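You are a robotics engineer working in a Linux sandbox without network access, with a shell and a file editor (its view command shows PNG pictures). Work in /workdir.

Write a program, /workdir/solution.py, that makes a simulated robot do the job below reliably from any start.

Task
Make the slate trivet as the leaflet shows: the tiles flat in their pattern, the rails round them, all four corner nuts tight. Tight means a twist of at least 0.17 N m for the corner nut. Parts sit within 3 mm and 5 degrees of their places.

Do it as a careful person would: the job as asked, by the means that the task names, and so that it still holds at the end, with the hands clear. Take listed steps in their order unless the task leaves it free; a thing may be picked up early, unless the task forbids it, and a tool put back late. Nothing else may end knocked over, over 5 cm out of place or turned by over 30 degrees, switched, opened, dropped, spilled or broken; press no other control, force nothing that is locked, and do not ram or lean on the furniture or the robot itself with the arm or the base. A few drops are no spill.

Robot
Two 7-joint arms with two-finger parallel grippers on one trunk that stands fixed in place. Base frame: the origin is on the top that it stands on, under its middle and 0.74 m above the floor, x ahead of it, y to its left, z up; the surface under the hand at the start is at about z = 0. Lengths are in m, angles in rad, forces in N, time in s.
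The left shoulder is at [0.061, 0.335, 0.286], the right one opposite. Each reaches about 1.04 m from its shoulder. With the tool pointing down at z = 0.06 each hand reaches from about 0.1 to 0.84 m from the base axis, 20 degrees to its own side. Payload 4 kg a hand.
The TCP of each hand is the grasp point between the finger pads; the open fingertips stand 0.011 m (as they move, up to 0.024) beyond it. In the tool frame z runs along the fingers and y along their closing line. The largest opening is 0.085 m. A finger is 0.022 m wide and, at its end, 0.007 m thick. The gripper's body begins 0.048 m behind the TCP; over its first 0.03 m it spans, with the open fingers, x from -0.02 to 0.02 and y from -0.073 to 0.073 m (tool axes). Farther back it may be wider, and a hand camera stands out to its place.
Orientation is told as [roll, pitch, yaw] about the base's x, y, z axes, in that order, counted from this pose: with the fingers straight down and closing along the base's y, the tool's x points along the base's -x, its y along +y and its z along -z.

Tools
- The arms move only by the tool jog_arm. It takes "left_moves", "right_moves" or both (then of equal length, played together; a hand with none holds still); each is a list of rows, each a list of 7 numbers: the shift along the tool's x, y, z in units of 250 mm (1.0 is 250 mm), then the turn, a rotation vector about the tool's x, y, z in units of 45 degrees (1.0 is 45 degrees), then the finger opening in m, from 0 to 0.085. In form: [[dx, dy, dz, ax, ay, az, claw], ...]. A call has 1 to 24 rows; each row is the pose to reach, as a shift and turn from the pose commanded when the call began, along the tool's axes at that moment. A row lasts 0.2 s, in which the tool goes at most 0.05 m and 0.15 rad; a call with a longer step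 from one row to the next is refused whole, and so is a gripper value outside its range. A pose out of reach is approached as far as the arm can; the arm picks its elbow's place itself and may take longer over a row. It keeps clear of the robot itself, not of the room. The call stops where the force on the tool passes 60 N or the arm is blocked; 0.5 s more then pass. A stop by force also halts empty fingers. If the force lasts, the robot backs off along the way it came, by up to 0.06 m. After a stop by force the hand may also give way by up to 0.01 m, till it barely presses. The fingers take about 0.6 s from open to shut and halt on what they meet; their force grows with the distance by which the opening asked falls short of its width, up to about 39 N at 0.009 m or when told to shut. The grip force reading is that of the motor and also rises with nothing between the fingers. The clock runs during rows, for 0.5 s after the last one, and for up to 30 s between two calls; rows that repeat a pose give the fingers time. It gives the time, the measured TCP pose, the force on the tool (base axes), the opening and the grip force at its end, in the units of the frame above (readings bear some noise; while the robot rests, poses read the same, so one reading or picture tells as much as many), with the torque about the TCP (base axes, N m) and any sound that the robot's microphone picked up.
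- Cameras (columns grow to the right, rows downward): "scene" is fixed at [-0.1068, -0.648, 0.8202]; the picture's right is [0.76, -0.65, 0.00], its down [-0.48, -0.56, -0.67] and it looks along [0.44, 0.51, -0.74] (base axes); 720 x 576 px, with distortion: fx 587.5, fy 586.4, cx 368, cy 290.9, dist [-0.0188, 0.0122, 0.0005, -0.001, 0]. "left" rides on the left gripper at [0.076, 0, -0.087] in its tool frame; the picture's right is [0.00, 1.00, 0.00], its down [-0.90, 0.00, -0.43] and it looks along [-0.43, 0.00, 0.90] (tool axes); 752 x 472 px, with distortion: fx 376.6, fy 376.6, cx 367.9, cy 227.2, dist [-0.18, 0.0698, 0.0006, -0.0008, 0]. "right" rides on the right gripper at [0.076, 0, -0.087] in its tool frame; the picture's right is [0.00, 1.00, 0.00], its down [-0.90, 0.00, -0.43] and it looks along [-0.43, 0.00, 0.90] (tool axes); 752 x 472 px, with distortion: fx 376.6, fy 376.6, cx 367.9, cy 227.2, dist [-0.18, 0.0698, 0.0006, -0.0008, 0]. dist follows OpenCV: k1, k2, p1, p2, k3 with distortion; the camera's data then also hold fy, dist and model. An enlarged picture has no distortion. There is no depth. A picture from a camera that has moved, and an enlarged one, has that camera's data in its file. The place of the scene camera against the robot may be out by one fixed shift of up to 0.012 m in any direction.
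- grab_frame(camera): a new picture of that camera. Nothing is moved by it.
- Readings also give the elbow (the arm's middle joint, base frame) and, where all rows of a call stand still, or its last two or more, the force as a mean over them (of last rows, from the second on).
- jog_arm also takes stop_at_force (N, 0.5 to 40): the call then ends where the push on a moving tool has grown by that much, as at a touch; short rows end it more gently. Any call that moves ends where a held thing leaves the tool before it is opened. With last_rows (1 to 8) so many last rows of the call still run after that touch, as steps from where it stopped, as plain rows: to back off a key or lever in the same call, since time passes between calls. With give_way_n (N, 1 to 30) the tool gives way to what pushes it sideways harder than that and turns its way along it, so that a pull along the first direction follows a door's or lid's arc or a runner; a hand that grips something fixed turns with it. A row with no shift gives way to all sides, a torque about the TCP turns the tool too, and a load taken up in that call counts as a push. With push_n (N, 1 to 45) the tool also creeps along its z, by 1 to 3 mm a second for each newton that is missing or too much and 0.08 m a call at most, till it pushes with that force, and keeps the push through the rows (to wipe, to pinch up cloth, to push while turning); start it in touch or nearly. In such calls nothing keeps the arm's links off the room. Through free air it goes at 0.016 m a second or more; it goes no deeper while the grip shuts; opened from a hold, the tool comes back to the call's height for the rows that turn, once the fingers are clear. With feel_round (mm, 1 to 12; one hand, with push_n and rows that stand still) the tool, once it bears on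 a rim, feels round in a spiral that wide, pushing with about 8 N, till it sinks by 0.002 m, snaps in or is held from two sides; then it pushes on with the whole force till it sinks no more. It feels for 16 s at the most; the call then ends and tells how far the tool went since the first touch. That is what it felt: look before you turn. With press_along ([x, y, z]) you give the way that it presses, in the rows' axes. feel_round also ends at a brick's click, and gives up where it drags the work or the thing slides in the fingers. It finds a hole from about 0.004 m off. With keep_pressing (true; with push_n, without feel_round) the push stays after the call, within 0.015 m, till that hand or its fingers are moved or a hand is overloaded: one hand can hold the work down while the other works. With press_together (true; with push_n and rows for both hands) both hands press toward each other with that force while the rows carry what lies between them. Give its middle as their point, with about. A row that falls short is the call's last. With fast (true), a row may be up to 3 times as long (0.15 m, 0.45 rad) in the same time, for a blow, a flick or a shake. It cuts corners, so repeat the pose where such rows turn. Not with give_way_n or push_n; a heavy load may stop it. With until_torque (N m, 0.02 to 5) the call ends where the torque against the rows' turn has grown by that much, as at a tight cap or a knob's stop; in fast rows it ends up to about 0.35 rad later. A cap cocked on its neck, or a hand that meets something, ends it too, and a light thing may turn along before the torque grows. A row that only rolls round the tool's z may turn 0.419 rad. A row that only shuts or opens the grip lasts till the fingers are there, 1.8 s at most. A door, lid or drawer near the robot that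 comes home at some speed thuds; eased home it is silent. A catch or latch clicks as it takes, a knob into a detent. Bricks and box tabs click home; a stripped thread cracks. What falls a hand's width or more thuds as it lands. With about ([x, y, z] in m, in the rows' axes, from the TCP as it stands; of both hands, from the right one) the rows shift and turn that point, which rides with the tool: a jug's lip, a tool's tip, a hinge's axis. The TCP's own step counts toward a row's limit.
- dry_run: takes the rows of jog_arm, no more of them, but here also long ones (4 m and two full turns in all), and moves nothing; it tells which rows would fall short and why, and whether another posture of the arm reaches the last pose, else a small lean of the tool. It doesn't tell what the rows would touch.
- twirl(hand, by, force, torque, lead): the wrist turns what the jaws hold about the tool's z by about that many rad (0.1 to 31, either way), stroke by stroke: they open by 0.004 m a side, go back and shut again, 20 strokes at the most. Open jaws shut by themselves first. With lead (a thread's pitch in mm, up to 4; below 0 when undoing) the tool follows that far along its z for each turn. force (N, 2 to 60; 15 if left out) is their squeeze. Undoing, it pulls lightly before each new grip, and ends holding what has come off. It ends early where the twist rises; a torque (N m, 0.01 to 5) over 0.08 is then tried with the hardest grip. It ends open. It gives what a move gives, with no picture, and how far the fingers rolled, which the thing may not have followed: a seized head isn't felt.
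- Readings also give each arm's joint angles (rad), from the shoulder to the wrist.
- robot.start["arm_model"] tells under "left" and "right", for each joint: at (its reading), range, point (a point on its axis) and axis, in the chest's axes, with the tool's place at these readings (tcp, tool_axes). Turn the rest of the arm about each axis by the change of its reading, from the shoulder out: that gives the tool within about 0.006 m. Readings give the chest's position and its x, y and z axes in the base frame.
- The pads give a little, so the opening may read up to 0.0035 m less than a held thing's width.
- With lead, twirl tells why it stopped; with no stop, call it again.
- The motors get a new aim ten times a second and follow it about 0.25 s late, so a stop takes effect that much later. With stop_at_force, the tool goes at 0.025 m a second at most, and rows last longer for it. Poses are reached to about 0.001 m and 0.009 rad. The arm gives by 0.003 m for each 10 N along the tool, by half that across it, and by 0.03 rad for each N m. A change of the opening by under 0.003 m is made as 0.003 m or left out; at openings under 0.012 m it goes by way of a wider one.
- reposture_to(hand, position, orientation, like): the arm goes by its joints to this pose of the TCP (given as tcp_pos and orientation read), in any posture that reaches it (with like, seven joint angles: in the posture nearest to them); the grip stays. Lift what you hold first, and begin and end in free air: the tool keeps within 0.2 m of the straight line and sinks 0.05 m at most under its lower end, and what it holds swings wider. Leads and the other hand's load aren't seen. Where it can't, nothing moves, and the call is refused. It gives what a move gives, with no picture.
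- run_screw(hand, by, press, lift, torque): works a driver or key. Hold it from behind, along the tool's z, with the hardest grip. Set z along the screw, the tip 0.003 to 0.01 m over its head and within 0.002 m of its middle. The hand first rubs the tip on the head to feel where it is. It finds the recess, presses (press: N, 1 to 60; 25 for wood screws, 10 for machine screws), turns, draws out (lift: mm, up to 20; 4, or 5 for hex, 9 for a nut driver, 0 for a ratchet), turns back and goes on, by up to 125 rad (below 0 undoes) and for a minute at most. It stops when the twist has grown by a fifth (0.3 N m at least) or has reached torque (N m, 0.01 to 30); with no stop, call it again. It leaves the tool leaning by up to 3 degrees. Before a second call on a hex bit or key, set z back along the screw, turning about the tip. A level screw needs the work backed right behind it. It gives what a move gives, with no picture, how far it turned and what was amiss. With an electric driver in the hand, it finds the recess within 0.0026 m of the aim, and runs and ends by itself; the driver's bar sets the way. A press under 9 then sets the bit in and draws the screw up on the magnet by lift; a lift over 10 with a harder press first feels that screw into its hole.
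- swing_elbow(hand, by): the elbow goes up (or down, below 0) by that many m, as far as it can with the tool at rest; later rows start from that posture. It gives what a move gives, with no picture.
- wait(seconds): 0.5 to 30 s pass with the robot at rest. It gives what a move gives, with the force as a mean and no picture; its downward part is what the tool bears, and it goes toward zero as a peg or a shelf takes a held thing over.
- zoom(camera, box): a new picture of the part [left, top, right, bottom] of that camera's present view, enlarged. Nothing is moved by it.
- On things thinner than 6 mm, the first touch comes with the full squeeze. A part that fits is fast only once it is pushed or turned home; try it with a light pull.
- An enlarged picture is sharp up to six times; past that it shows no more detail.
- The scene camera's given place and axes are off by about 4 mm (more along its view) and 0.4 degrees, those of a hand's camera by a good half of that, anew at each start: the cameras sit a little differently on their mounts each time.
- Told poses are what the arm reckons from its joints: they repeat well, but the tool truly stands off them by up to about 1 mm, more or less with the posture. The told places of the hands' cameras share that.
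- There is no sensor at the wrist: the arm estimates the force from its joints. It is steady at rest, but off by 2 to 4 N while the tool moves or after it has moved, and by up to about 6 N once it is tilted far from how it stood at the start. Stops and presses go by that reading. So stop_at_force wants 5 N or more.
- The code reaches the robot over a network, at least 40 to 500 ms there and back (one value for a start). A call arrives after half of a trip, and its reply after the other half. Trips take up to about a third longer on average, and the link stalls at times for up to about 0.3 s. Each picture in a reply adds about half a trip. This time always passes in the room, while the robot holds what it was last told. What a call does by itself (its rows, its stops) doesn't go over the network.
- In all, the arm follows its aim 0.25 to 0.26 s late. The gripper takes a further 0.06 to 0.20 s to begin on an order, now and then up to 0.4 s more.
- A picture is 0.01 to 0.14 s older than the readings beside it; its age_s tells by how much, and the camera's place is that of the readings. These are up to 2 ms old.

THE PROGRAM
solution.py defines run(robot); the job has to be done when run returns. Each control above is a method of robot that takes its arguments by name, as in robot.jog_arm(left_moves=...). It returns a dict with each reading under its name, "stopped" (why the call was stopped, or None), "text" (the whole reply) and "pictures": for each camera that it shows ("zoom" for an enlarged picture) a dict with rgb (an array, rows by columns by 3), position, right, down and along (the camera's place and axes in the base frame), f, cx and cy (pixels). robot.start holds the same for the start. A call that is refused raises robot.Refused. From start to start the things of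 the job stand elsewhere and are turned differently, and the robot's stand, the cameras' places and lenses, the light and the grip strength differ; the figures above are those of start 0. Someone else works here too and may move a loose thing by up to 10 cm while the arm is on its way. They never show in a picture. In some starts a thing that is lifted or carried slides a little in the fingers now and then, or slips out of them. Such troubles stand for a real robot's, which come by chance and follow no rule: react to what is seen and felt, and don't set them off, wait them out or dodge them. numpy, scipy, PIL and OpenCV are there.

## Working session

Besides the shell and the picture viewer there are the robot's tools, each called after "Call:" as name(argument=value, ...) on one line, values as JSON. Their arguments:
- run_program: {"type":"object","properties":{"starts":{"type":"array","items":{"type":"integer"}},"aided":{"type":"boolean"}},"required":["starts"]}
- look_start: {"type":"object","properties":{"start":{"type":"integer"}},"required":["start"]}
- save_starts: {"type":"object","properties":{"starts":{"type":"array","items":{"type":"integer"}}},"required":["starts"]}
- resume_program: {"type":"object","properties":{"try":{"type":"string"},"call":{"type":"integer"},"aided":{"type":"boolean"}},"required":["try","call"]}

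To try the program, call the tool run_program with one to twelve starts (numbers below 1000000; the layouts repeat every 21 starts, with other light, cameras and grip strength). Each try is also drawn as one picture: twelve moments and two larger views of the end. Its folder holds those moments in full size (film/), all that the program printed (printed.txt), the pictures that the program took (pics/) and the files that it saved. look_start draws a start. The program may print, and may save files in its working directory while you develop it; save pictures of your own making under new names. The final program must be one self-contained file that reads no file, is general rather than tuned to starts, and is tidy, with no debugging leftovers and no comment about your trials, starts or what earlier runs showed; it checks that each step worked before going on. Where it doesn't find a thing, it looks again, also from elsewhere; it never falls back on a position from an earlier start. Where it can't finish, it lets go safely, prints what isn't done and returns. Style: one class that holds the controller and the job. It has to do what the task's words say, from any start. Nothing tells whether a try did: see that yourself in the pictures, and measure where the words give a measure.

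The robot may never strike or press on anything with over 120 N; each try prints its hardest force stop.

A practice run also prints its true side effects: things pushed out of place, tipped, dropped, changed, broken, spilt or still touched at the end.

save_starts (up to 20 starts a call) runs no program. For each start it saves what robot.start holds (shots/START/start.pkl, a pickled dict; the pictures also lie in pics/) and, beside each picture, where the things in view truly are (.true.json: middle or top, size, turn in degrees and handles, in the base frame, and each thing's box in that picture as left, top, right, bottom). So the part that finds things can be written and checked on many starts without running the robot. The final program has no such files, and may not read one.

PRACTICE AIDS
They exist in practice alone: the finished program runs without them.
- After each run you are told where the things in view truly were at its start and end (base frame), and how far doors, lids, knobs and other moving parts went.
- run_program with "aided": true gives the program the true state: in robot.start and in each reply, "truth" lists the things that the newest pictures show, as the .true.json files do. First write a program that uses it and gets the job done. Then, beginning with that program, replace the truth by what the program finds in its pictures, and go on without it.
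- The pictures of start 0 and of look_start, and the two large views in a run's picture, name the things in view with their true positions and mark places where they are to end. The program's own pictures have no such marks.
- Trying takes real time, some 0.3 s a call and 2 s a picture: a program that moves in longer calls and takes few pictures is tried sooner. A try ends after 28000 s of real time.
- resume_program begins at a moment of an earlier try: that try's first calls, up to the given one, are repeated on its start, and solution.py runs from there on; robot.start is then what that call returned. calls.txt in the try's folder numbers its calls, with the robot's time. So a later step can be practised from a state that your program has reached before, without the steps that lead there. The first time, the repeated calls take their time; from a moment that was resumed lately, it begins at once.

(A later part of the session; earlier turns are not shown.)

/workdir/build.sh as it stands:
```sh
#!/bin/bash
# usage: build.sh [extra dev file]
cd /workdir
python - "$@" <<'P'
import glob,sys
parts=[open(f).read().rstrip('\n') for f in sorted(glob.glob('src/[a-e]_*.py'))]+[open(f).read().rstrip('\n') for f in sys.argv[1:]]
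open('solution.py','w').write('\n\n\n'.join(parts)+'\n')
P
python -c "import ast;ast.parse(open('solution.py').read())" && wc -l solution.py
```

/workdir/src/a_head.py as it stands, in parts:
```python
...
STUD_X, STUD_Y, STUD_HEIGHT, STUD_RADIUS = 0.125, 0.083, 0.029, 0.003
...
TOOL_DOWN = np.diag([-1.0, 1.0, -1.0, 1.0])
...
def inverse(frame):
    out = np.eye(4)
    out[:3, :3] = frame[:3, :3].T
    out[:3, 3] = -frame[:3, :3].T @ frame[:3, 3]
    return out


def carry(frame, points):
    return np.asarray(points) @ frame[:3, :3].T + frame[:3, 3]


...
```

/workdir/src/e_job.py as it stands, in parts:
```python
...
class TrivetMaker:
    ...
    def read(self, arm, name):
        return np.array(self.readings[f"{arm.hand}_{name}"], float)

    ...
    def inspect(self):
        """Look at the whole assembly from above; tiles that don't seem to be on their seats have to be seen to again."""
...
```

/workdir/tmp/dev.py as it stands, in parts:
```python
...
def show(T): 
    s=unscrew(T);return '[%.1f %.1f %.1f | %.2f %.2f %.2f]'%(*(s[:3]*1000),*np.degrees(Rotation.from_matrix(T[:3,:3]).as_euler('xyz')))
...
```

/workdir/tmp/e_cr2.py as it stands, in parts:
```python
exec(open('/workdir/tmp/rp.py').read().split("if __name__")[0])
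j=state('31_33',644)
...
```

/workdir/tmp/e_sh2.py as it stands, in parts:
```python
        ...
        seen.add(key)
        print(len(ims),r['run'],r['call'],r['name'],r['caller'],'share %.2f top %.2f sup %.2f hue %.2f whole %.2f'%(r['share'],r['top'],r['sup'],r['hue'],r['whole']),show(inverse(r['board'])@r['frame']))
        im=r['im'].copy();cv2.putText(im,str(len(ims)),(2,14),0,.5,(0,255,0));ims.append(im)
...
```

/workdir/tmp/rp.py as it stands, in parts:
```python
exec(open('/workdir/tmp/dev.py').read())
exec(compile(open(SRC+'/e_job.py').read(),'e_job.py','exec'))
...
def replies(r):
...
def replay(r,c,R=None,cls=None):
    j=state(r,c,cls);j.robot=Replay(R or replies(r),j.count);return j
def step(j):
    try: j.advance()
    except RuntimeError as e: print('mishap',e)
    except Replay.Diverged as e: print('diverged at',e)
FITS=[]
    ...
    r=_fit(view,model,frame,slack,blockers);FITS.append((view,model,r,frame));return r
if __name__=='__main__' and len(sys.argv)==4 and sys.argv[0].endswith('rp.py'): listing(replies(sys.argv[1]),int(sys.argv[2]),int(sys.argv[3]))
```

```bash
cd /workdir && ./build.sh tmp/devrun.py && ls runs/031_start33/state | sort -n | sed -n '60,100p' | tr '\n' ' '; echo /workdir/runs/031_start33/state/644.pkl > tmp/resume.txt; python tmp/rp.py 31_33 344 505 | cut -c1-200 | grep -v "grab" | head -130
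```

```text
2335 solution.py
420.pkl 425.pkl 437.pkl 445.pkl 446.pkl 453.pkl 455.pkl 460.pkl 462.pkl 467.pkl 469.pkl 474.pkl 482.pkl 498.pkl 505.pkl 507.pkl 512.pkl 521.pkl 528.pkl 534.pkl 548.pkl 588.pkl 593.pkl 606.pkl 644.pkl 651.pkl 660.pkl 668.pkl 679.pkl 681.pkl 683.pkl 689.pkl 696.pkl 699.pkl 708.pkl 709.pkl 713.pkl 717.pkl 725.pkl 727.pkl 729.pkl 344 564.7 jog_ r 10  [444.6 -443.6 334.3 | 0.17 0.11 51.11] op 0.0299 gf 0 F [-0.5  0.3  0.1] Tz -0.03  
345 567.9 jog_ l 12  [421.1 -138.8 139.3 | -0.06 -0.34 8.02] op 0.0852 gf 0 F [-1.2 -0.7  0.4] Tz -0.14  
347 571.0 jog_ l 6  [339.5 57.4 101.3 | -0.23 -0.17 -0.40] op 0.0564 gf 0 F [-0.3 -3.1  2.5] Tz -0.24  
349 572.9 jog_ l 2  [339.4 57.2 53.5 | 0.00 0.11 -0.40] op 0.0423 gf 0 F [-1.5 -1.   4.1] Tz -0.03  
350 574.7 jog_ l 5 {'stop_at_force': 8} [339.0 57.3 31.5 | 0.00 0.00 -0.40] op 0.0423 gf 0 F [ 0.1 -1.6  3.3] Tz -0.11  
351 576.6 jog_ l 1  [339.6 57.1 31.7 | 0.00 0.00 -0.40] op 0.0260 gf 26 F [ 1.  -2.8  4.2] Tz -0.17  
352 578.4 jog_ l 5  [389.9 -16.0 93.7 | -0.11 0.29 0.63] op 0.0260 gf 26 F [-0.7  0.6  0.7] Tz -0.07  
354 580.2 jog_ l 1  [390.8 -18.0 84.6 | 0.00 0.46 1.09] op 0.0260 gf 26 F [-1.2 -0.4  2.9] Tz 0.00  
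356 581.8 jog_ l 2  [390.9 -17.9 84.5 | 0.00 0.52 0.63] op 0.0260 gf 26 F [ 0.8 -1.2  2.2] Tz -0.04  
357 583.0 jog_ l 2  [390.9 -17.8 84.6 | -0.11 0.52 1.09] op 0.0260 gf 26 F [-1.2 -1.7  0.9] Tz -0.19  
359 585.2 jog_ l 6 {'stop_at_force': 8} [391.1 -17.0 72.1 | -0.11 0.57 1.09] op 0.0260 gf 26 F [-1.7 -0.7  2.6] Tz -0.22 stopped in row 5 (left hand): the force on the tool changed by as much as was a
360 586.2 jog_ l 1  [391.5 -17.4 85.5 | -0.17 0.40 1.09] op 0.0260 gf 26 F [-1.1 -1.9  1.2] Tz -0.16  
361 587.5 wait r 0 {'seconds': 0.5} [444.7 -443.4 334.0 | 0.17 0.11 51.11] op 0.0299 gf 0 F [-0.6  0.2  0.3] Tz -0.04  
362 588.5 jog_ l 1  [392.1 -17.4 94.5 | -0.11 0.52 1.09] op 0.0260 gf 26 F [-0.6 -1.7 -0.5] Tz -0.11  
363 590.4 repo r 0  [455.4 -471.8 261.5 | 0.17 -0.23 34.89] op 0.0299 gf 0 F [-0.7 -0.7  0.2] Tz -0.09  
364 591.4 jog_ l 1  [390.9 -16.9 95.2 | -0.11 0.52 1.09] op 0.0260 gf 26 F [-1.4 -2.2 -0.1] Tz -0.12  
366 593.2 jog_ l 1  [391.6 -16.9 84.4 | 0.23 0.40 0.80] op 0.0260 gf 26 F [ 0.  -2.4  2.7] Tz -0.04  
368 594.8 jog_ l 2  [391.5 -17.0 84.1 | 0.11 0.40 0.69] op 0.0260 gf 26 F [ 1.  -3.   1.4] Tz -0.04  
370 596.4 jog_ l 2  [391.2 -17.8 85.0 | 0.23 0.52 0.69] op 0.0260 gf 26 F [ 1.8 -1.5  0.8] Tz -0.13  
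372 598.0 jog_ l 2  [392.0 -17.4 85.2 | 0.11 0.52 0.69] op 0.0260 gf 26 F [-2.2 -2.   1.9] Tz -0.16  
374 599.7 jog_ l 2  [392.1 -17.3 84.7 | 0.06 0.40 1.09] op 0.0260 gf 26 F [-3.2 -2.6  0.4] Tz -0.16  
376 601.4 jog_ l 2  [392.1 -17.7 84.8 | 0.06 0.40 0.69] op 0.0260 gf 26 F [-0.3 -1.8  1.4] Tz -0.14  
378 603.0 jog_ l 2  [391.4 -17.4 84.6 | 0.00 0.40 0.92] op 0.0260 gf 26 F [-1.  -1.4  2.2] Tz -0.22  
380 605.1 jog_ l 6 {'stop_at_force': 8} [391.4 -17.6 72.7 | 0.11 0.29 0.80] op 0.0260 gf 26 F [ 0.4 -2.   3.5] Tz -0.16 stopped in row 5 (left hand): the force on the tool changed by as much as was as
381 606.1 jog_ l 1  [391.2 -17.4 84.6 | 0.00 0.40 0.86] op 0.0260 gf 26 F [-0.5 -1.3  0.9] Tz -0.15  
382 607.6 wait r 0 {'seconds': 0.5} [455.4 -471.8 261.5 | 0.11 -0.23 35.01] op 0.0299 gf 0 F [-0.8 -0.8  0.1] Tz -0.11  
383 608.6 jog_ l 1  [391.6 -17.5 93.6 | 0.00 0.40 0.86] op 0.0260 gf 26 F [-1.4 -1.8 -0.6] Tz -0.08  
384 609.9 wait r 0 {'seconds': 0.5} [455.4 -471.8 261.5 | 0.11 -0.23 35.01] op 0.0299 gf 0 F [-0.7 -0.8  0. ] Tz -0.10  
385 612.1 jog_ l 6  [236.1 56.1 102.2 | -0.29 0.29 -2.12] op 0.0260 gf 26 F [ 0.2 -1.6  2.3] Tz 0.02  
387 614.1 jog_ l 2  [235.4 55.5 62.1 | -0.23 0.40 -2.64] op 0.0260 gf 26 F [-1.3  0.1  3.6] Tz -0.18  
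388 616.6 jog_ l 8 {'stop_at_force': 7} [236.1 55.4 31.7 | -0.11 0.46 -2.64] op 0.0260 gf 26 F [-1.9 -0.3  5.4] Tz -0.05 stopped in row 8 (left hand): the force on the tool changed by as much as was a
389 617.8 jog_ l 1  [236.5 56.3 31.6 | -0.11 0.40 -2.64] op 0.0328 gf 0 F [-1.8 -1.3  2.1] Tz -0.08  
390 619.0 jog_ l 2  [235.5 55.8 101.8 | -0.17 0.29 -2.64] op 0.0328 gf 0 F [-1.3 -1.   0.2] Tz -0.13  
392 622.3 jog_ l 9  [385.2 -21.5 94.2 | 0.29 0.00 57.70] op 0.0139 gf 0 F [-1.4 -1.7  1.6] Tz -0.13  
394 624.9 jog_ l 6  [364.9 -13.8 63.5 | -0.11 -0.11 90.70] op 0.0299 gf 0 F [-1.  -1.8  4.4] Tz -0.06  
395 626.5 jog_ l 4 {'stop_at_force': 8} [365.0 -14.5 45.7 | -0.11 0.00 90.58] op 0.0299 gf 0 F [-0.8 -2.4  2.3] Tz 0.07  
396 627.6 jog_ l 2  [364.5 -19.3 46.1 | -0.11 -0.11 90.58] op 0.0299 gf 0 F [-2.6  1.6  2.6] Tz -0.14  
397 629.2 jog_ l 3  [365.0 -15.1 101.3 | -0.29 0.11 90.58] op 0.0299 gf 0 F [-2.2 -1.3  1.3] Tz -0.07  
399 630.9 jog_ l 2  [364.7 -14.4 62.6 | -0.23 0.11 90.58] op 0.0299 gf 0 F [-1.8 -0.8  3.5] Tz -0.05  
400 632.5 jog_ l 4 {'stop_at_force': 8} [364.9 -14.8 45.6 | -0.29 0.11 90.58] op 0.0299 gf 0 F [ 0.6 -1.6  3.8] Tz -0.10  
401 633.7 jog_ l 2  [363.8 -19.9 45.6 | -0.29 0.11 90.58] op 0.0299 gf 0 F [-0.4 -0.2  3.2] Tz 0.00  
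402 635.3 jog_ l 3  [365.0 -15.0 101.7 | -0.29 0.11 90.58] op 0.0299 gf 0 F [-0.2 -1.   0.7] Tz -0.08  
404 637.3 jog_ l 3  [445.0 -16.1 94.7 | 0.29 -0.11 75.63] op 0.0139 gf 0 F [-1.7 -1.4  0.9] Tz -0.22  
406 639.2 jog_ l 3  [434.7 -14.6 64.2 | -0.17 0.00 90.41] op 0.0299 gf 0 F [-1.7 -1.5  3.1] Tz -0.10  
407 640.8 jog_ l 4 {'stop_at_force': 8} [435.1 -14.9 46.7 | -0.17 0.00 90.41] op 0.0299 gf 0 F [-1.8 -1.5  4.2] Tz -0.16  
408 641.8 jog_ l 1  [435.2 -19.3 46.9 | -0.29 0.00 90.41] op 0.0299 gf 0 F [-1.1 -1.6  1. ] Tz -0.21  
409 643.3 jog_ l 3  [434.7 -15.0 102.9 | -0.29 0.11 90.41] op 0.0299 gf 0 F [-0.8 -0.8  0.7] Tz -0.10  
411 647.8 jog_ l 15  [420.5 -146.2 139.3 | 0.23 0.06 -15.70] op 0.0852 gf 0 F [ 0.4 -0.8  0.2] Tz -0.17  
413 651.0 jog_ l 5  [472.5 -219.7 94.7 | 0.11 0.11 14.61] op 0.0139 gf 0 F [-0.3  1.6  1.8] Tz -0.01  
415 653.6 jog_ l 5  [421.3 -145.3 140.5 | -0.06 0.11 -15.53] op 0.0852 gf 0 F [0.2 0.2 1.3] Tz -0.18  
417 656.8 jog_ l 7  [469.2 -212.2 95.0 | 0.11 0.00 29.56] op 0.0139 gf 0 F [-1.3 -1.3  1.2] Tz -0.22  
419 659.0 jog_ l 3  [421.6 -133.9 139.8 | -0.11 0.11 16.50] op 0.0848 gf 0 F [-0.5 -3.   1.1] Tz -0.33  
421 662.2 jog_ l 7  [235.9 55.1 101.5 | -0.00 -0.29 -2.69] op 0.0559 gf 0 F [ 1.  -3.8  1.5] Tz -0.07  
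423 664.1 jog_ l 2  [236.1 55.0 52.7 | 0.29 0.11 -2.69] op 0.0420 gf 0 F [-0.3 -1.1  4.3] Tz -0.04  
424 665.9 jog_ l 5 {'stop_at_force': 8} [236.1 55.0 32.2 | 0.23 0.00 -2.58] op 0.0420 gf 0 F [-0.3 -1.8  1.7] Tz -0.05  
425 667.8 jog_ l 1  [236.0 55.2 32.3 | 0.23 -0.11 -2.58] op 0.0260 gf 26 F [-1.  -2.1  0.9] Tz -0.09  
426 670.0 jog_ l 7  [391.7 -15.5 95.3 | -0.11 0.00 0.29] op 0.0260 gf 26 F [-1.5 -0.8  2. ] Tz -0.27  
428 671.7 jog_ l 1  [391.1 -17.3 85.2 | 0.11 0.29 0.69] op 0.0260 gf 25 F [ 0.9 -1.6  2.9] Tz -0.21  
430 673.5 jog_ l 2  [392.0 -17.2 85.4 | -0.29 0.52 0.52] op 0.0260 gf 26 F [-2.5 -1.6  2.3] Tz -0.23  
432 675.2 jog_ l 2  [391.8 -16.8 84.9 | -0.29 0.52 0.57] op 0.0260 gf 25 F [-1.1 -1.6  0.3] Tz -0.11  
434 677.4 jog_ l 6 {'stop_at_force': 8} [391.8 -16.8 72.8 | -0.29 0.29 0.52] op 0.0260 gf 26 F [-2.2 -2.7  5.1] Tz -0.05 stopped in row 5 (left hand): the force on the tool changed by as much as was a
435 678.4 jog_ l 1  [391.5 -16.0 85.1 | -0.29 0.40 0.57] op 0.0260 gf 25 F [-1.  -1.1  1.9] Tz -0.18  
436 679.7 wait r 0 {'seconds': 0.5} [455.4 -471.8 261.5 | 0.11 -0.23 35.01] op 0.0299 gf 0 F [-0.8 -0.9 -0.1] Tz -0.10  
437 680.7 jog_ l 1  [391.4 -16.7 95.8 | -0.29 0.40 0.52] op 0.0260 gf 26 F [-2.2 -1.3 -1.3] Tz -0.23  
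438 681.7 jog_ l 1  [392.0 -16.9 94.6 | -0.29 0.40 0.52] op 0.0260 gf 26 F [-1.  -1.7  0.2] Tz -0.16  
440 683.5 jog_ l 1  [390.6 -17.6 84.9 | -0.29 0.40 0.52] op 0.0260 gf 26 F [-0.7 -1.7  2.5] Tz -0.09  
442 685.8 jog_ l 6 {'stop_at_force': 8} [390.6 -18.1 73.0 | -0.17 0.29 0.52] op 0.0260 gf 26 F [ 0.1 -1.9  3.2] Tz -0.12 stopped in row 5 (left hand): the force on the tool changed by as much as was a
443 686.7 jog_ l 1  [390.3 -17.6 84.5 | -0.23 0.40 1.09] op 0.0260 gf 26 F [-0.6 -0.2  0.3] Tz -0.27  
444 688.0 wait r 0 {'seconds': 0.5} [455.4 -471.8 261.5 | 0.11 -0.23 35.01] op 0.0299 gf 0 F [-0.8 -0.9 -0.1] Tz -0.10  
445 689.0 jog_ l 1  [390.0 -17.6 95.0 | -0.17 0.40 0.97] op 0.0260 gf 25 F [-0.6 -0.8 -0.2] Tz -0.07  
446 690.3 wait r 0 {'seconds': 0.5} [455.4 -471.8 261.5 | 0.11 -0.23 35.01] op 0.0299 gf 0 F [-0.8 -0.9  0. ] Tz -0.11  
447 692.2 jog_ l 5  [277.3 110.2 102.9 | 0.23 0.29 15.18] op 0.0260 gf 26 F [ 0.  -2.7  1.6] Tz -0.14  
449 694.1 jog_ l 2  [277.4 109.3 62.9 | 0.29 0.40 15.07] op 0.0260 gf 25 F [ 1.1 -1.7  1.6] Tz -0.12  
450 696.5 jog_ l 8 {'stop_at_force': 7} [278.1 109.6 32.1 | 0.29 0.40 15.07] op 0.0260 gf 26 F [-1.  -0.7  2. ] Tz -0.21 stopped in row 8 (left hand): the force on the tool changed by as much as was a
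451 697.7 jog_ l 1  [278.3 109.6 32.0 | 0.29 0.29 15.07] op 0.0328 gf 0 F [-0.5 -0.3  0.4] Tz -0.16  
452 698.9 jog_ l 2  [278.4 109.3 102.3 | 0.23 0.17 15.07] op 0.0328 gf 0 F [-3.  -1.   1.7] Tz -0.12  
454 701.5 jog_ l 5  [394.7 -34.9 94.1 | 0.40 0.11 30.19] op 0.0139 gf 0 F [-1.   0.2  1.9] Tz -0.21  
456 704.9 jog_ l 10  [364.4 -15.3 64.1 | 0.17 0.17 90.30] op 0.0299 gf 0 F [-0.4 -0.7  1.9] Tz -0.21  
457 706.5 jog_ l 4 {'stop_at_force': 8} [365.2 -15.3 46.1 | 0.11 0.17 90.18] op 0.0299 gf 0 F [-0.6 -2.5  1.4] Tz -0.13  
458 707.4 jog_ l 1  [364.9 -19.7 46.0 | 0.11 0.17 90.30] op 0.0299 gf 0 F [-1.2  2.   1.4] Tz -0.06  
459 709.0 jog_ l 3  [365.0 -16.4 102.5 | 0.11 0.29 90.30] op 0.0299 gf 0 F [-1.4 -1.6 -0.5] Tz -0.28  
461 711.0 jog_ l 3  [444.9 -16.5 94.8 | 0.17 0.23 75.17] op 0.0139 gf 0 F [-1.  -1.2  1.9] Tz -0.06  
463 713.1 jog_ l 4  [435.0 -14.8 64.0 | -0.23 0.34 90.41] op 0.0299 gf 0 F [-0.8 -1.2  3.3] Tz -0.06  
464 714.7 jog_ l 4 {'stop_at_force': 8} [434.8 -14.6 46.4 | -0.23 0.34 90.41] op 0.0299 gf 0 F [-3.3 -1.4  4.6] Tz -0.26  
465 715.8 jog_ l 1  [435.7 -19.0 46.6 | -0.40 0.00 90.81] op 0.0299 gf 0 F [-1.5 -2.6  3.6] Tz -0.15  
466 717.4 jog_ l 3  [435.3 -14.5 102.3 | -0.40 0.11 90.81] op 0.0299 gf 0 F [ 0.2 -1.9  1. ] Tz -0.07  
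468 721.5 jog_ l 14  [381.4 -144.0 139.9 | 0.11 0.00 -171.37] op 0.0852 gf 0 F [-0.9  1.8  1.9] Tz -0.03  
470 725.1 jog_ l 8  [296.8 114.9 101.7 | 0.17 0.00 -164.90] op 0.0564 gf 0 F [-0.7 -1.6  2.6] Tz -0.09  
472 727.0 jog_ l 2  [296.8 115.5 53.7 | -0.11 -0.11 -165.01] op 0.0423 gf 0 F [-1.  -0.8  4.3] Tz -0.12  
473 728.7 jog_ l 5 {'stop_at_force': 8} [297.4 115.2 31.7 | 0.00 0.00 -165.01] op 0.0423 gf 0 F [-0.1 -1.4  2.7] Tz -0.10  
474 730.1 jog_ l 1  [297.5 115.1 32.1 | 0.00 0.00 -165.01] op 0.0260 gf 26 F [-0.7 -1.8  2.7] Tz -0.18  
475 732.3 jog_ l 7  [410.0 -16.2 93.5 | -0.11 0.29 -179.39] op 0.0260 gf 26 F [-2.2 -1.2  2.1] Tz -0.08  
477 734.1 jog_ l 1  [410.6 -16.5 85.9 | -0.17 0.11 -179.39] op 0.0260 gf 26 F [-0.7 -1.5  1.5] Tz -0.14  
479 736.9 jog_ l 6 {'stop_at_force': 8} [410.5 -16.1 60.1 | -0.17 0.11 -179.28] op 0.0260 gf 26 F [-0.1  0.2  6. ] Tz -0.20 stopped in row 6 (left hand): the force on the tool changed by as much as wa
480 737.9 jog_ l 1  [410.1 -16.8 85.8 | 0.23 -0.23 -179.39] op 0.0260 gf 26 F [ 1.6 -1.2  1. ] Tz -0.07  
481 739.1 wait r 0 {'seconds': 0.5} [455.4 -471.8 261.5 | 0.11 -0.23 35.01] op 0.0299 gf 0 F [-0.8 -1.   0. ] Tz -0.10  
482 740.1 jog_ l 1  [409.9 -16.4 94.0 | 0.23 -0.29 -179.39] op 0.0260 gf 26 F [ 0.5 -2.1 -0.7] Tz -0.11  
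483 741.1 jog_ l 1  [410.2 -16.5 95.0 | 0.23 -0.23 -179.39] op 0.0260 gf 26 F [ 0.4 -2.2 -0.6] Tz -0.10  
485 742.9 jog_ l 1  [410.8 -16.3 85.9 | 0.00 -0.63 -179.91] op 0.0260 gf 25 F [-0.8 -0.5  1.3] Tz -0.08  
487 744.6 jog_ l 2  [410.5 -15.7 86.1 | 0.11 -0.57 -179.68] op 0.0260 gf 26 F [ 0.2 -1.9  1. ] Tz -0.14  
489 746.2 jog_ l 2  [410.0 -16.4 86.1 | 0.00 -0.52 -179.68] op 0.0260 gf 26 F [0.2 0.  2.2] Tz -0.16  
491 747.8 jog_ l 2  [410.5 -16.3 85.2 | 0.00 -0.57 -179.68] op 0.0260 gf 26 F [-1.1  0.3  0. ] Tz -0.07  
493 749.4 jog_ l 2  [410.3 -16.0 86.0 | 0.00 -0.52 -179.51] op 0.0260 gf 25 F [-0.7 -2.   3.2] Tz -0.15  
495 751.8 jog_ l 6 {'stop_at_force': 8} [410.7 -15.7 60.0 | 0.17 -0.40 -179.39] op 0.0260 gf 26 F [-3.9  1.3  8.1] Tz -0.10  
496 753.4 jog_ l 1  [410.7 -15.7 59.8 | 0.17 -0.40 -179.39] op 0.0328 gf 0 F [-2.6 -0.2  3.3] Tz -0.12  
497 755.3 jog_ l 2  [410.1 -16.0 126.1 | 0.17 -0.40 -179.39] op 0.0328 gf 0 F [-1.5 -1.1  1.8] Tz -0.05  
499 758.2 jog_ l 3  [400.1 -14.7 71.0 | -0.23 -0.11 -179.39] op 0.0139 gf 0 F [-1.7 -0.9  3.4] Tz -0.19  
500 759.9 jog_ l 5 {'stop_at_force': 12} [400.6 -15.7 65.3 | -0.23 -0.11 -179.39] op 0.0139 gf 0 F [-1.5 -0.1  4.8] Tz -0.02 stopped in row 4 (left hand): the force on the tool changed by as much as w
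501 762.5 jog_ l 9  [399.7 -12.1 75.7 | -0.23 -0.11 -179.39] op 0.0139 gf 0 F [ 0.6 -2.5  1.3] Tz -0.22  
502 763.9 jog_ l 3  [400.5 -14.6 70.0 | -0.11 0.00 -179.39] op 0.0139 gf 0 F [1.7 0.5 3.6] Tz -0.02  
503 765.7 jog_ l 5 {'stop_at_force': 12} [400.2 -14.8 60.3 | -0.11 0.00 -179.39] op 0.0139 gf 0 F [ 0.  -1.6  4.2] Tz -0.19 stopped in row 5 (left hand): the force on the tool changed by as much as wa
504 767.0 jog_ l 2  [364.4 -14.4 99.2 | 0.11 0.29 -179.39] op 0.0139 gf 0 F [ 0.2 -1.3  2. ] Tz -0.16  
```

Call:
resume_program(try="runs/031_start33", call=644)

```text
start 33: the program ran to its end; ended at 1823 s after 146 calls; force stops 0; side effects: none; picture: runs/032_start33/film.png
truly, at the start (base frame, m): trivet board middle [0.402, -0.14, 0.025], turned -89.0 degrees; long rail middle [0.141, -0.13, 0.008], turned 92.0 degrees; short rail middle [0.35, 0.057, 0.008], turned 0.0 degrees; long rail middle [0.234, -0.173, 0.008], turned -89.0 degrees; short rail middle [0.402, -0.336, 0.008], turned 4.0 degrees; orange square tile middle [0.258, 0.119, 0.006], turned 153.0 degrees; orange square tile middle [0.146, -0.582, 0.006], turned 97.0 degrees; green square tile middle [0.283, -0.418, 0.006], turned -102.0 degrees; green square tile middle [0.225, 0.329, 0.006], turned 150.0 degrees; beige corner tile middle [0.569, 0.242, 0.006], turned -99.0 degrees; beige corner tile middle [0.325, -0.508, 0.006], turned -105.0 degrees; beige corner tile middle [0.457, -0.432, 0.006], turned -68.0 degrees; beige corner tile middle [0.393, 0.136, 0.006], turned -104.0 degrees; black end tile middle [0.46, -0.533, 0.006], turned 72.0 degrees; grey end tile middle [0.268, 0.206, 0.006], turned -65.0 degrees; grey end tile middle [0.517, 0.111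, 0.006], turned -178.0 degrees
truly, at the end (base frame, m): trivet board middle [0.401, -0.141, 0.025], turned -89.0 degrees; long rail middle [0.485, -0.14, 0.028], turned 91.0 degrees; short rail middle [0.4, -0.016, 0.028], turned 0.0 degrees; long rail middle [0.318, -0.141, 0.028], turned -89.0 degrees; short rail middle [0.403, -0.266, 0.028], turned 1.0 degrees; orange square tile middle [0.367, -0.141, 0.026], turned 136.0 degrees; orange square tile middle [0.435, -0.14, 0.026], turned 46.0 degrees; green square tile middle [0.402, -0.176, 0.026], turned -134.0 degrees; green square tile middle [0.4, -0.106, 0.026], turned 46.0 degrees; beige corner tile middle [0.438, -0.103, 0.026], turned -180.0 degrees; beige corner tile middle [0.439, -0.177, 0.026], turned 91.0 degrees; beige corner tile middle [0.365, -0.179, 0.026], turned 1.0 degrees; beige corner tile middle [0.364, -0.104, 0.026], turned -89.0 degrees; black end tile middle [0.438, -0.23, 0.026], turned 91.0 degrees; grey end tile middle [0.435, -0.051, 0.026], turned -90.0 degrees; grey end tile middle [0.368, -0.231, 0.026], turned 91.0 degrees
 1335.6 s  [673] nut laid, 1.2 mm and 0.0 degrees off
 1550.8 s  [717] nut tight
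 1598.0 s  [744] nut laid, 0.9 mm and 0.0 degrees off
 1807.4 s  [782] nut tight
 1810.5 s  [784] the black tile needs a closer look
 1814.1 s  [786] black tile laid, 1.2 mm and 0.4 degrees off
 1822.8 s  [790] the trivet is finished
```

```bash
cd /workdir && cat src/b_vision.py | sed -n 60,212p; cat > tmp/e_sr.py <<'E'
exec(open('/workdir/tmp/rp.py').read().split("if __name__")[0])
run='31_33';R=replies(run)
class D(Dev):
    def locate_board(s,view,*a,**k):
        super().locate_board(view,*a,**k);print('  board',s.robot.count,show(s.board),'stud',[carry(s.board,(x,y,STUD_HEIGHT)).round(4) for x in (-STUD_X,) for y in (STUD_Y,-STUD_Y)],'share %.2f'%FITS[-1][2].share,FITS[-1][2].seen)
    def check_load(s,arm,view):
        super().check_load(arm,view);print('  grip',show(inverse(arm.load.grip)@TOOL_DOWN))
ims=[]
for c in (351,362,425,437,474,482,512):
    j=replay(run,c,R,D);FITS.clear();print('from',j.count);step(j)
    v,m,r,f=FITS[-1];ims.append((v,[(m,r)]+[(mm,rr) for vv,mm,rr,ff in FITS[-2:-1]]))
import inspect;print(inspect.getsource(draw) if False else open('tmp/dev.py').read())
E
python tmp/e_sr.py
```

```text
def block_fingers(view, tool, opening):
    grow = int(round(view.focal[0] / 110))
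    for solid in finger_solids(tool, opening):
        block_out(view, solid.corners, grow)
    side, tip = opening / 2, tip_length(opening)
    inner = [(0.014, side + 0.002, tip - 0.04), (0.014, side + 0.014, tip - 0.04), (0.019, 0.006, -0.075), (0.019, 0.025, -0.075)]
    outer = [(0.014, side + 0.01, tip - 0.047), (0.014, side + 0.031, tip - 0.046), (0.014, 0.025, -0.075), (0.014, 0.066, -0.075)]
    palm = [(0.0375, y, z) for y in (0, 0.015) for z in (-0.0646, -0.075)]
    for link, sign in itertools.product((inner, outer, palm), (1, -1)):
        block_out(view, carry(tool, [(face * x, sign * y, z) for x, y, z in link for face in (1, -1)]), grow)


def block_balls(view, balls):
    """Mark what these balls (x, y, z, radius) hide."""
    for *centre, radius in balls:
        away = centre - view.frame[:3, 3]
        if np.linalg.norm(away) > 1.2 * radius:
            across = unit(np.cross(away, view.frame[:3, 1]))
            ring = circle(0, 0, radius / np.sqrt(1 - radius ** 2 / (away @ away)), 12)
            block_out(view, centre + ring @ np.array([across, unit(np.cross(away, across))]))


def visible_edges(view, model, frame, blockers):
    """The pieces of a model's edges that the camera sees, which of them form its outline, and what share of it."""
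    eye, edges = carry(inverse(frame), view.frame[:3, 3]), model.edges
    sight = unit(eye - edges[:, :3])
    first, second = (sight * edges[:, 7:10]).sum(1), (sight * edges[:, 10:13]).sum(1)
    outline = ((first > 0) != (second > 0)) | ((edges[:, 13] != EDGE) & (first > 0.12))
    keep = np.abs((sight * edges[:, 3:6]).sum(1)) < 0.9
    for solid in model.solids:
        keep &= ~hides(solid, edges[:, :3], eye, -2 * BEVEL)
    facing = max(1, (keep & outline).sum())
    # Beside a neighbour a top edge is all that shows of the outline; a taller neighbour's shadow may lie over it.
    for solid in blockers:
        beside, above = (outside(solid, carry(frame, edges[:, :3] + 0.004 * edges[:, 10:13] + rise * UP)) < 0
                         for rise in (-0.002, 0.002))
        outline |= beside & (edges[:, 9] > 0.99) & (first > 0.12)
        keep &= ~(beside & above)
    keep &= outline | ((np.minimum(first, second) > 0.12) & ((edges[:, 7:10] * edges[:, 10:13]).sum(1) < 0.8))
    for sign in (-1, 1):
        ends = carry(frame, edges[:, :3] + sign * edges[:, 3:6] * edges[:, 6:7])
        keep &= in_sight(view, project(view, ends))
        for solid in blockers:
            keep &= ~hides(solid, ends + 0.0015 * UP, view.frame[:3, 3], 0.0004)
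    return edges[keep], outline[keep], min(1.0, (keep & outline).sum() / facing)


def edge_pixels(view, edges, frame):
    """Nine pixels along each piece of edge, and its normal in the picture, which points away from the model's middle."""
    spread = np.linspace(-1, 1, 9)[None, :, None]
    pixels = project(view, carry(frame, edges[:, None, :3] + spread * (edges[:, 3:6] * edges[:, 6:7])[:, None]))
    normals = unit(pixels[:, -1] - pixels[:, 0])[:, ::-1] * (-1, 1)
    inward = ((pixels[:, 4] - project(view, frame[:3, 3])) * normals).sum(1, keepdims=True) < 0
    return pixels, np.where(inward, -normals, normals)


def edge_responses(view, edges, pixels, normals, reach):
    """The contrast found across each piece of edge at each offset."""
    pad, count = 8, int(np.ceil(reach / STEP))
    offsets = np.arange(-count - pad, count + pad + 1) * STEP
    spots = pixels[:, None] + offsets[None, :, None, None] * normals[:, None, None]
    profile = sample(view.light, spots).mean(2)
    level = ndimage.uniform_filter1d(ndimage.maximum_filter1d(profile, 2 * pad + 1, axis=1), 3, axis=1)
    slopes = ndimage.gaussian_filter1d(profile, 1.5, axis=1, order=1) / level
    steps = 4 * np.linalg.norm(slopes @ TONE_MIX * (1, 1.6, 2.2), axis=2)
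    lines = 14 * (ndimage.gaussian_filter1d(profile, 2.0, axis=1, order=2) / level).mean(2)
    response = np.where(edges[:, 13:] == LINE, np.maximum(lines, 0), steps) * in_sight(view, spots[:, :, 4], 1)
    return offsets[pad:-pad], response[:, pad:-pad]


def belonging(view, model, frame, edges, normals, offsets):
    """How far an edge at each offset counts for a plain model: the colour of its top has to run right up to it.

    That tells its own edges from those of shadows and of neighbours.
    """
    inward = edges * np.r_[0.65, 0.65, 0, np.ones(11)] + np.eye(14)[2] * model.top
    own = sample(view.tones, edge_pixels(view, inward, frame)[0]).mean(1, keepdims=True)
    behind = np.r_[offsets[0] + STEP * np.arange(-16, 0), offsets] - 2
    spots = edge_pixels(view, edges, frame)[0][:, None] + behind[None, :, None, None] * normals[:, None, None]
    unlike = (((sample(view.tones, spots).mean(2) - own) / (0.2, 0.12, 0.08)) ** 2).sum(2)
    alike = np.exp(-0.5 * ndimage.maximum_filter1d(unlike, 17, axis=1)[:, 8:-8])
    return (0.25 + 0.75 * alike) * np.where(edges[:, 9:10] > 0.99, 1.0, 0.6)


def best_match(jacobian, strengths, offsets, slack, finest):
    """The change of pose that lays most edge pieces on found edges, by a search from coarse to fine."""
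    dice, index = np.random.default_rng(0), np.arange(len(jacobian))
    changes = np.vstack([np.zeros(6), dice.normal(size=(1500, 6)) * slack])
    width = max(finest, offsets[-1] / 6)
    while True:
        span = int(np.ceil(1.5 * width / STEP))
        dome = -0.4 * (np.arange(-span, span + 1) * STEP / width) ** 2
        near = ndimage.grey_dilation(strengths, structure=dome[None], mode="constant").clip(0)
        near[:, [0, -1]] = 0
        bins = np.clip((changes @ jacobian.T - offsets[0]) / STEP + 0.5, 0, len(offsets) - 1).astype(int)
        score = near[index, bins].sum(1) - 0.15 * ((changes / slack) ** 2).sum(1)
        changes = changes[np.argsort(-score)[:50]]
        if width <= finest:
            return changes[0]
        scaled = jacobian * slack / (0.6 * width)
        spread = np.linalg.cholesky(np.linalg.inv(scaled.T @ scaled / len(scaled) + 4 * np.eye(6)))
        changes = np.vstack([changes, changes.repeat(30, 0) + dice.normal(size=(1500, 6)) @ spread.T * slack])
        width = max(finest, 0.6 * width)


def fit(view, model, frame, slack, blockers=()):
    """Fit a model to the edges of a picture.

    slack gives, for each shift and turn in the model's own axes, how far the guess may be out.
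    The result holds the pose, the share of the outline that was found, and how strongly the edges support it.
    """
    slack, start = np.maximum(np.array(slack, float), 1e-7), frame
    finest = max(0.7, 0.00025 * view.focal[0] / np.linalg.norm(frame[:3, 3] - view.frame[:3, 3]))
    for stage, leeway in enumerate((slack, slack / 4, slack * 0)):
        edges, outline, whole = visible_edges(view, model, frame, blockers)
        if outline.sum() < 4:
            return Item(frame=start, share=0.0, support=0.0, whole=0.0, seen=0)
        pixels, normals = edge_pixels(view, edges, frame)
        nudges = [project(view, carry(frame @ screw(1e-5 * axis), edges[:, :3])) for axis in np.eye(6)]
        jacobian = np.stack([((nudged - pixels[:, 4]) * normals).sum(1) / 1e-5 for nudged in nudges], 1)
        reach = min(70, 2.2 * np.linalg.norm(jacobian * leeway, axis=1).max() + 3 * finest)
        offsets, response = edge_responses(view, edges, pixels, normals, reach)
        peaks = np.where(response >= ndimage.maximum_filter1d(response, 3), response, 0)
        worth = belonging(view, model, frame, edges, normals, offsets) if model.plain else np.where(outline, 1.0, 0.4)[:, None]
        strengths = worth * peaks ** 2 / (peaks ** 2 + 0.1 ** 2)
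        if stage < 2:
            frame = frame @ screw(best_match(jacobian, strengths, offsets, leeway, finest))
    drift, change, index = unscrew(inverse(start) @ frame), np.zeros(6), np.arange(len(edges))
    for _ in range(6):
        nearness = np.exp(-0.5 * ((offsets - (jacobian @ change)[:, None]) / finest) ** 2)
        best = np.clip((strengths * nearness).argmax(1), 1, len(offsets) - 2)
        before, peak, after = (response[index, best + k] for k in (-1, 0, 1))
        found = offsets[best] + STEP * np.clip(0.5 * (before - after) / np.minimum(before - 2 * peak + after, -1e-6), -1, 1)
        miss = (found - jacobian @ change) / finest
        weight = strengths[index, best] / (1 + miss ** 2) ** 2 / finest ** 2
        normal = jacobian.T @ (weight[:, None] * jacobian) + np.diag(1 / slack ** 2)
        change = np.linalg.solve(normal, jacobian.T @ (weight * found) - drift / slack ** 2)
    # The two edges of a narrow joint between tiles blur into one, which lies a little outside.
    good = (np.abs(miss - 0.8) < 3.2 if model.plain else np.abs(miss) < 1.6) & (peaks[index, best] > 0.06)
    # A long part matches along its sides wherever it slides, so the least supported direction caps the share.
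    across = unit(jacobian[:, :2])
    weakest = eigvalsh(*(across[pieces].T @ across[pieces] + 1.5 * np.eye(2) for pieces in (good & outline, outline)))[0]
    return Item(frame=frame @ screw(change), share=min(good[outline].mean(), weakest + 0.3), whole=whole, edges=edges,
                support=weight.sum() * finest ** 2 / outline.sum(), seen=int(outline.sum()), good=good, outline=outline,
                normals=normals, pixels=pixels[:, 4] + normals * found[:, None])


def misses(view, result, frame):
    """By how many millimetres the edges found in a fit miss the model, were it at this pose."""
    points = carry(frame, result.edges[result.good, :3])
    across = ((project(view, points) - result.pixels[result.good]) * result.normals[result.good]).sum(1)
    return 1000 * across * np.linalg.norm(points - view.frame[:3, 3], axis=1) / view.focal[0]
from 351
  grip [-10.3 0.0 32.1 | -0.00 0.18 -179.77]
  board 353 [402.8 -142.3 18.5 | 0.27 -0.00 90.72] stud [array([ 0.3215, -0.2683,  0.0479]), array([ 0.4875, -0.2662,  0.0471])] share 0.83 224
mishap the short rail stopped 16 mm above its place
from 351
  grip [-10.3 0.0 32.1 | -0.00 0.18 -179.77]
  board 353 [402.8 -142.3 18.5 | 0.27 -0.00 90.72] stud [array([ 0.3215, -0.2683,  0.0479]), array([ 0.4875, -0.2662,  0.0471])] share 0.83 224
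mishap the short rail stopped 16 mm above its place
from 425
  grip [-9.8 0.0 32.6 | -0.01 0.40 -179.84]
  board 427 [402.4 -141.8 18.4 | -0.00 0.16 90.47] stud [array([ 0.3205, -0.2674,  0.0478]), array([ 0.4864, -0.2661,  0.0478])] share 0.87 230
mishap the short rail stopped 17 mm above its place
from 437
  grip [-10.1 0.0 32.4 | -0.01 0.43 -179.82]
  board 439 [402.3 -141.7 18.6 | 0.02 0.13 90.45] stud [array([ 0.3203, -0.2673,  0.0479]), array([ 0.4863, -0.266 ,  0.0479])] share 0.86 230
mishap the short rail stopped 17 mm above its place
from 474
  grip [-10.1 -0.0 32.2 | -0.01 0.23 0.09]
  board 476 [401.5 -141.1 19.3 | -0.11 0.03 90.60] stud [array([ 0.3198, -0.267 ,  0.0482]), array([ 0.4858, -0.2652,  0.0485])] share 0.93 240
mishap the short rail stopped 3 mm above its place
from 482
  grip [-10.1 -0.0 32.6 | -0.01 0.56 0.06]
  board 484 [401.4 -141.1 19.3 | -0.11 0.03 90.54] stud [array([ 0.3195, -0.2669,  0.0482]), array([ 0.4855, -0.2653,  0.0485])] share 0.93 246
  board 498 [401.5 -141.3 19.3 | -0.10 0.05 90.56] stud [array([ 0.3196, -0.267 ,  0.0483]), array([ 0.4856, -0.2654,  0.0486])] share 0.91 358
from 512
  grip [-10.7 0.0 31.6 | 0.01 -0.06 179.85]
  board 515 [401.2 -140.6 18.9 | -0.03 0.09 90.72] stud [array([ 0.3197, -0.2666,  0.048 ]), array([ 0.4857, -0.2645,  0.0481])] share 0.98 229
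  board 521 [401.3 -140.8 19.0 | -0.06 0.16 90.75] stud [array([ 0.3199, -0.2667,  0.0483]), array([ 0.4859, -0.2646,  0.0485])] share 0.92 341
import sys,pickle,json,time,glob,os
from PIL import Image
SRC=os.environ.get('SRC','/workdir/src')
for f in sorted(glob.glob(SRC+'/[a-d]_*.py')): exec(compile(open(f).read(),f,'exec'))
np.set_printoptions(precision=4,suppress=True,linewidth=200)
_mv=make_view
def make_view(p):
    v=_mv(p);v.rgb=np.asarray(p['rgb'],np.float32);return v
def ld(run,n): return pickle.load(open(f'/workdir/runs/{run}/{n}.pkl','rb'))
def tool_of(d,h):
    T=np.eye(4);T[:3,:3]=Rotation.from_euler('xyz',d[h+'_orientation']).as_matrix();T=T@TOOL_DOWN;T[:3,3]=d[h+'_tcp_pos'];return T
MOUNT0=np.eye(4);MOUNT0[:3,:3]=Rotation.from_matrix(np.array([[0,1,0],[-.9026,0,-.4305],[-.4305,0,.9026]]).T).as_matrix();MOUNT0[:3,3]=[.076,0,-.087]
def hview(p,mount=MOUNT0,h=None):
    h=h or p.get('hand','left');T=tool_of(p['state'],h);v=make_view(p,T@mount);block_fingers(v,T,p['state'][h+'_opening']);v.tool=T;return v
def draw(view,fits,k=2,crop=None):
    im=view.rgb.copy();im[view.blocked>0]=im[view.blocked>0]*.7+[0,0,70]
    im=cv2.resize(im.clip(0,255).astype(np.uint8),None,fx=k,fy=k,interpolation=cv2.INTER_CUBIC)
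    for r in fits:
        if not hasattr(r,'edges'): continue
        for e,g,o in zip(r.edges,r.good,r.outline):
            a,b=(project(view,carry(r.frame,[e[:3]-e[3:6]*e[6]*.6,e[:3]+e[3:6]*e[6]*.6]))+.5)*k-.5
            cv2.line(im,tuple((a*16).round().astype(int)),tuple((b*16).round().astype(int)),((0,255,0) if o else (0,200,255)) if g else (255,0,0),1,cv2.LINE_AA,4)
    if crop is not None: im=im[crop[1]*k:crop[3]*k,crop[0]*k:crop[2]*k]
    return im
def sheet(ims,cols,name='/workdir/tmp/a.png'):
    H=max(i.shape[0] for i in ims);W=max(i.shape[1] for i in ims)
    ims=[np.pad(i,((0,H-i.shape[0]),(0,W-i.shape[1]),(0,0))) for i in ims]
    while len(ims)%cols: ims.append(ims[0]*0)
    Image.fromarray(np.vstack([np.hstack(ims[i:i+cols]) for i in range(0,len(ims),cols)])).save(name)
def show(T): 
    s=unscrew(T);return '[%.1f %.1f %.1f | %.2f %.2f %.2f]'%(*(s[:3]*1000),*np.degrees(Rotation.from_matrix(T[:3,:3]).as_euler('xyz')))
def tpose(t):
    T=pose(*t['centre'][:2],t['foot_top_z'][0],np.radians(t['yaw']))
    if 'board' in t['name']: return raised(T,BOARD_HEIGHT)
    if 'beige' in t['name']: c=CORNER_MIDDLE-(CORNER_LEG-CORNER_CLIP)/2;return T@pose(c,c)
    return T
def tkind(t):
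    w=t['name'].split();return t['name'] if 'rail' in t['name'] else 'nut' if 'nut' in w else w[0]+' '+w[-1]
def start(s): return pickle.load(open(f'/workdir/shots/{s}/start.pkl','rb'))
def truth(s):
    out={}
    for c in ('scene','left','right'):
        j=json.load(open(f'/workdir/shots/{s}/pics/000_{c}.true.json'));j=j if isinstance(j,list) else j['things']
        for t in j: out[(t['name'],*t['centre'])]=t
    return list(out.values())
```

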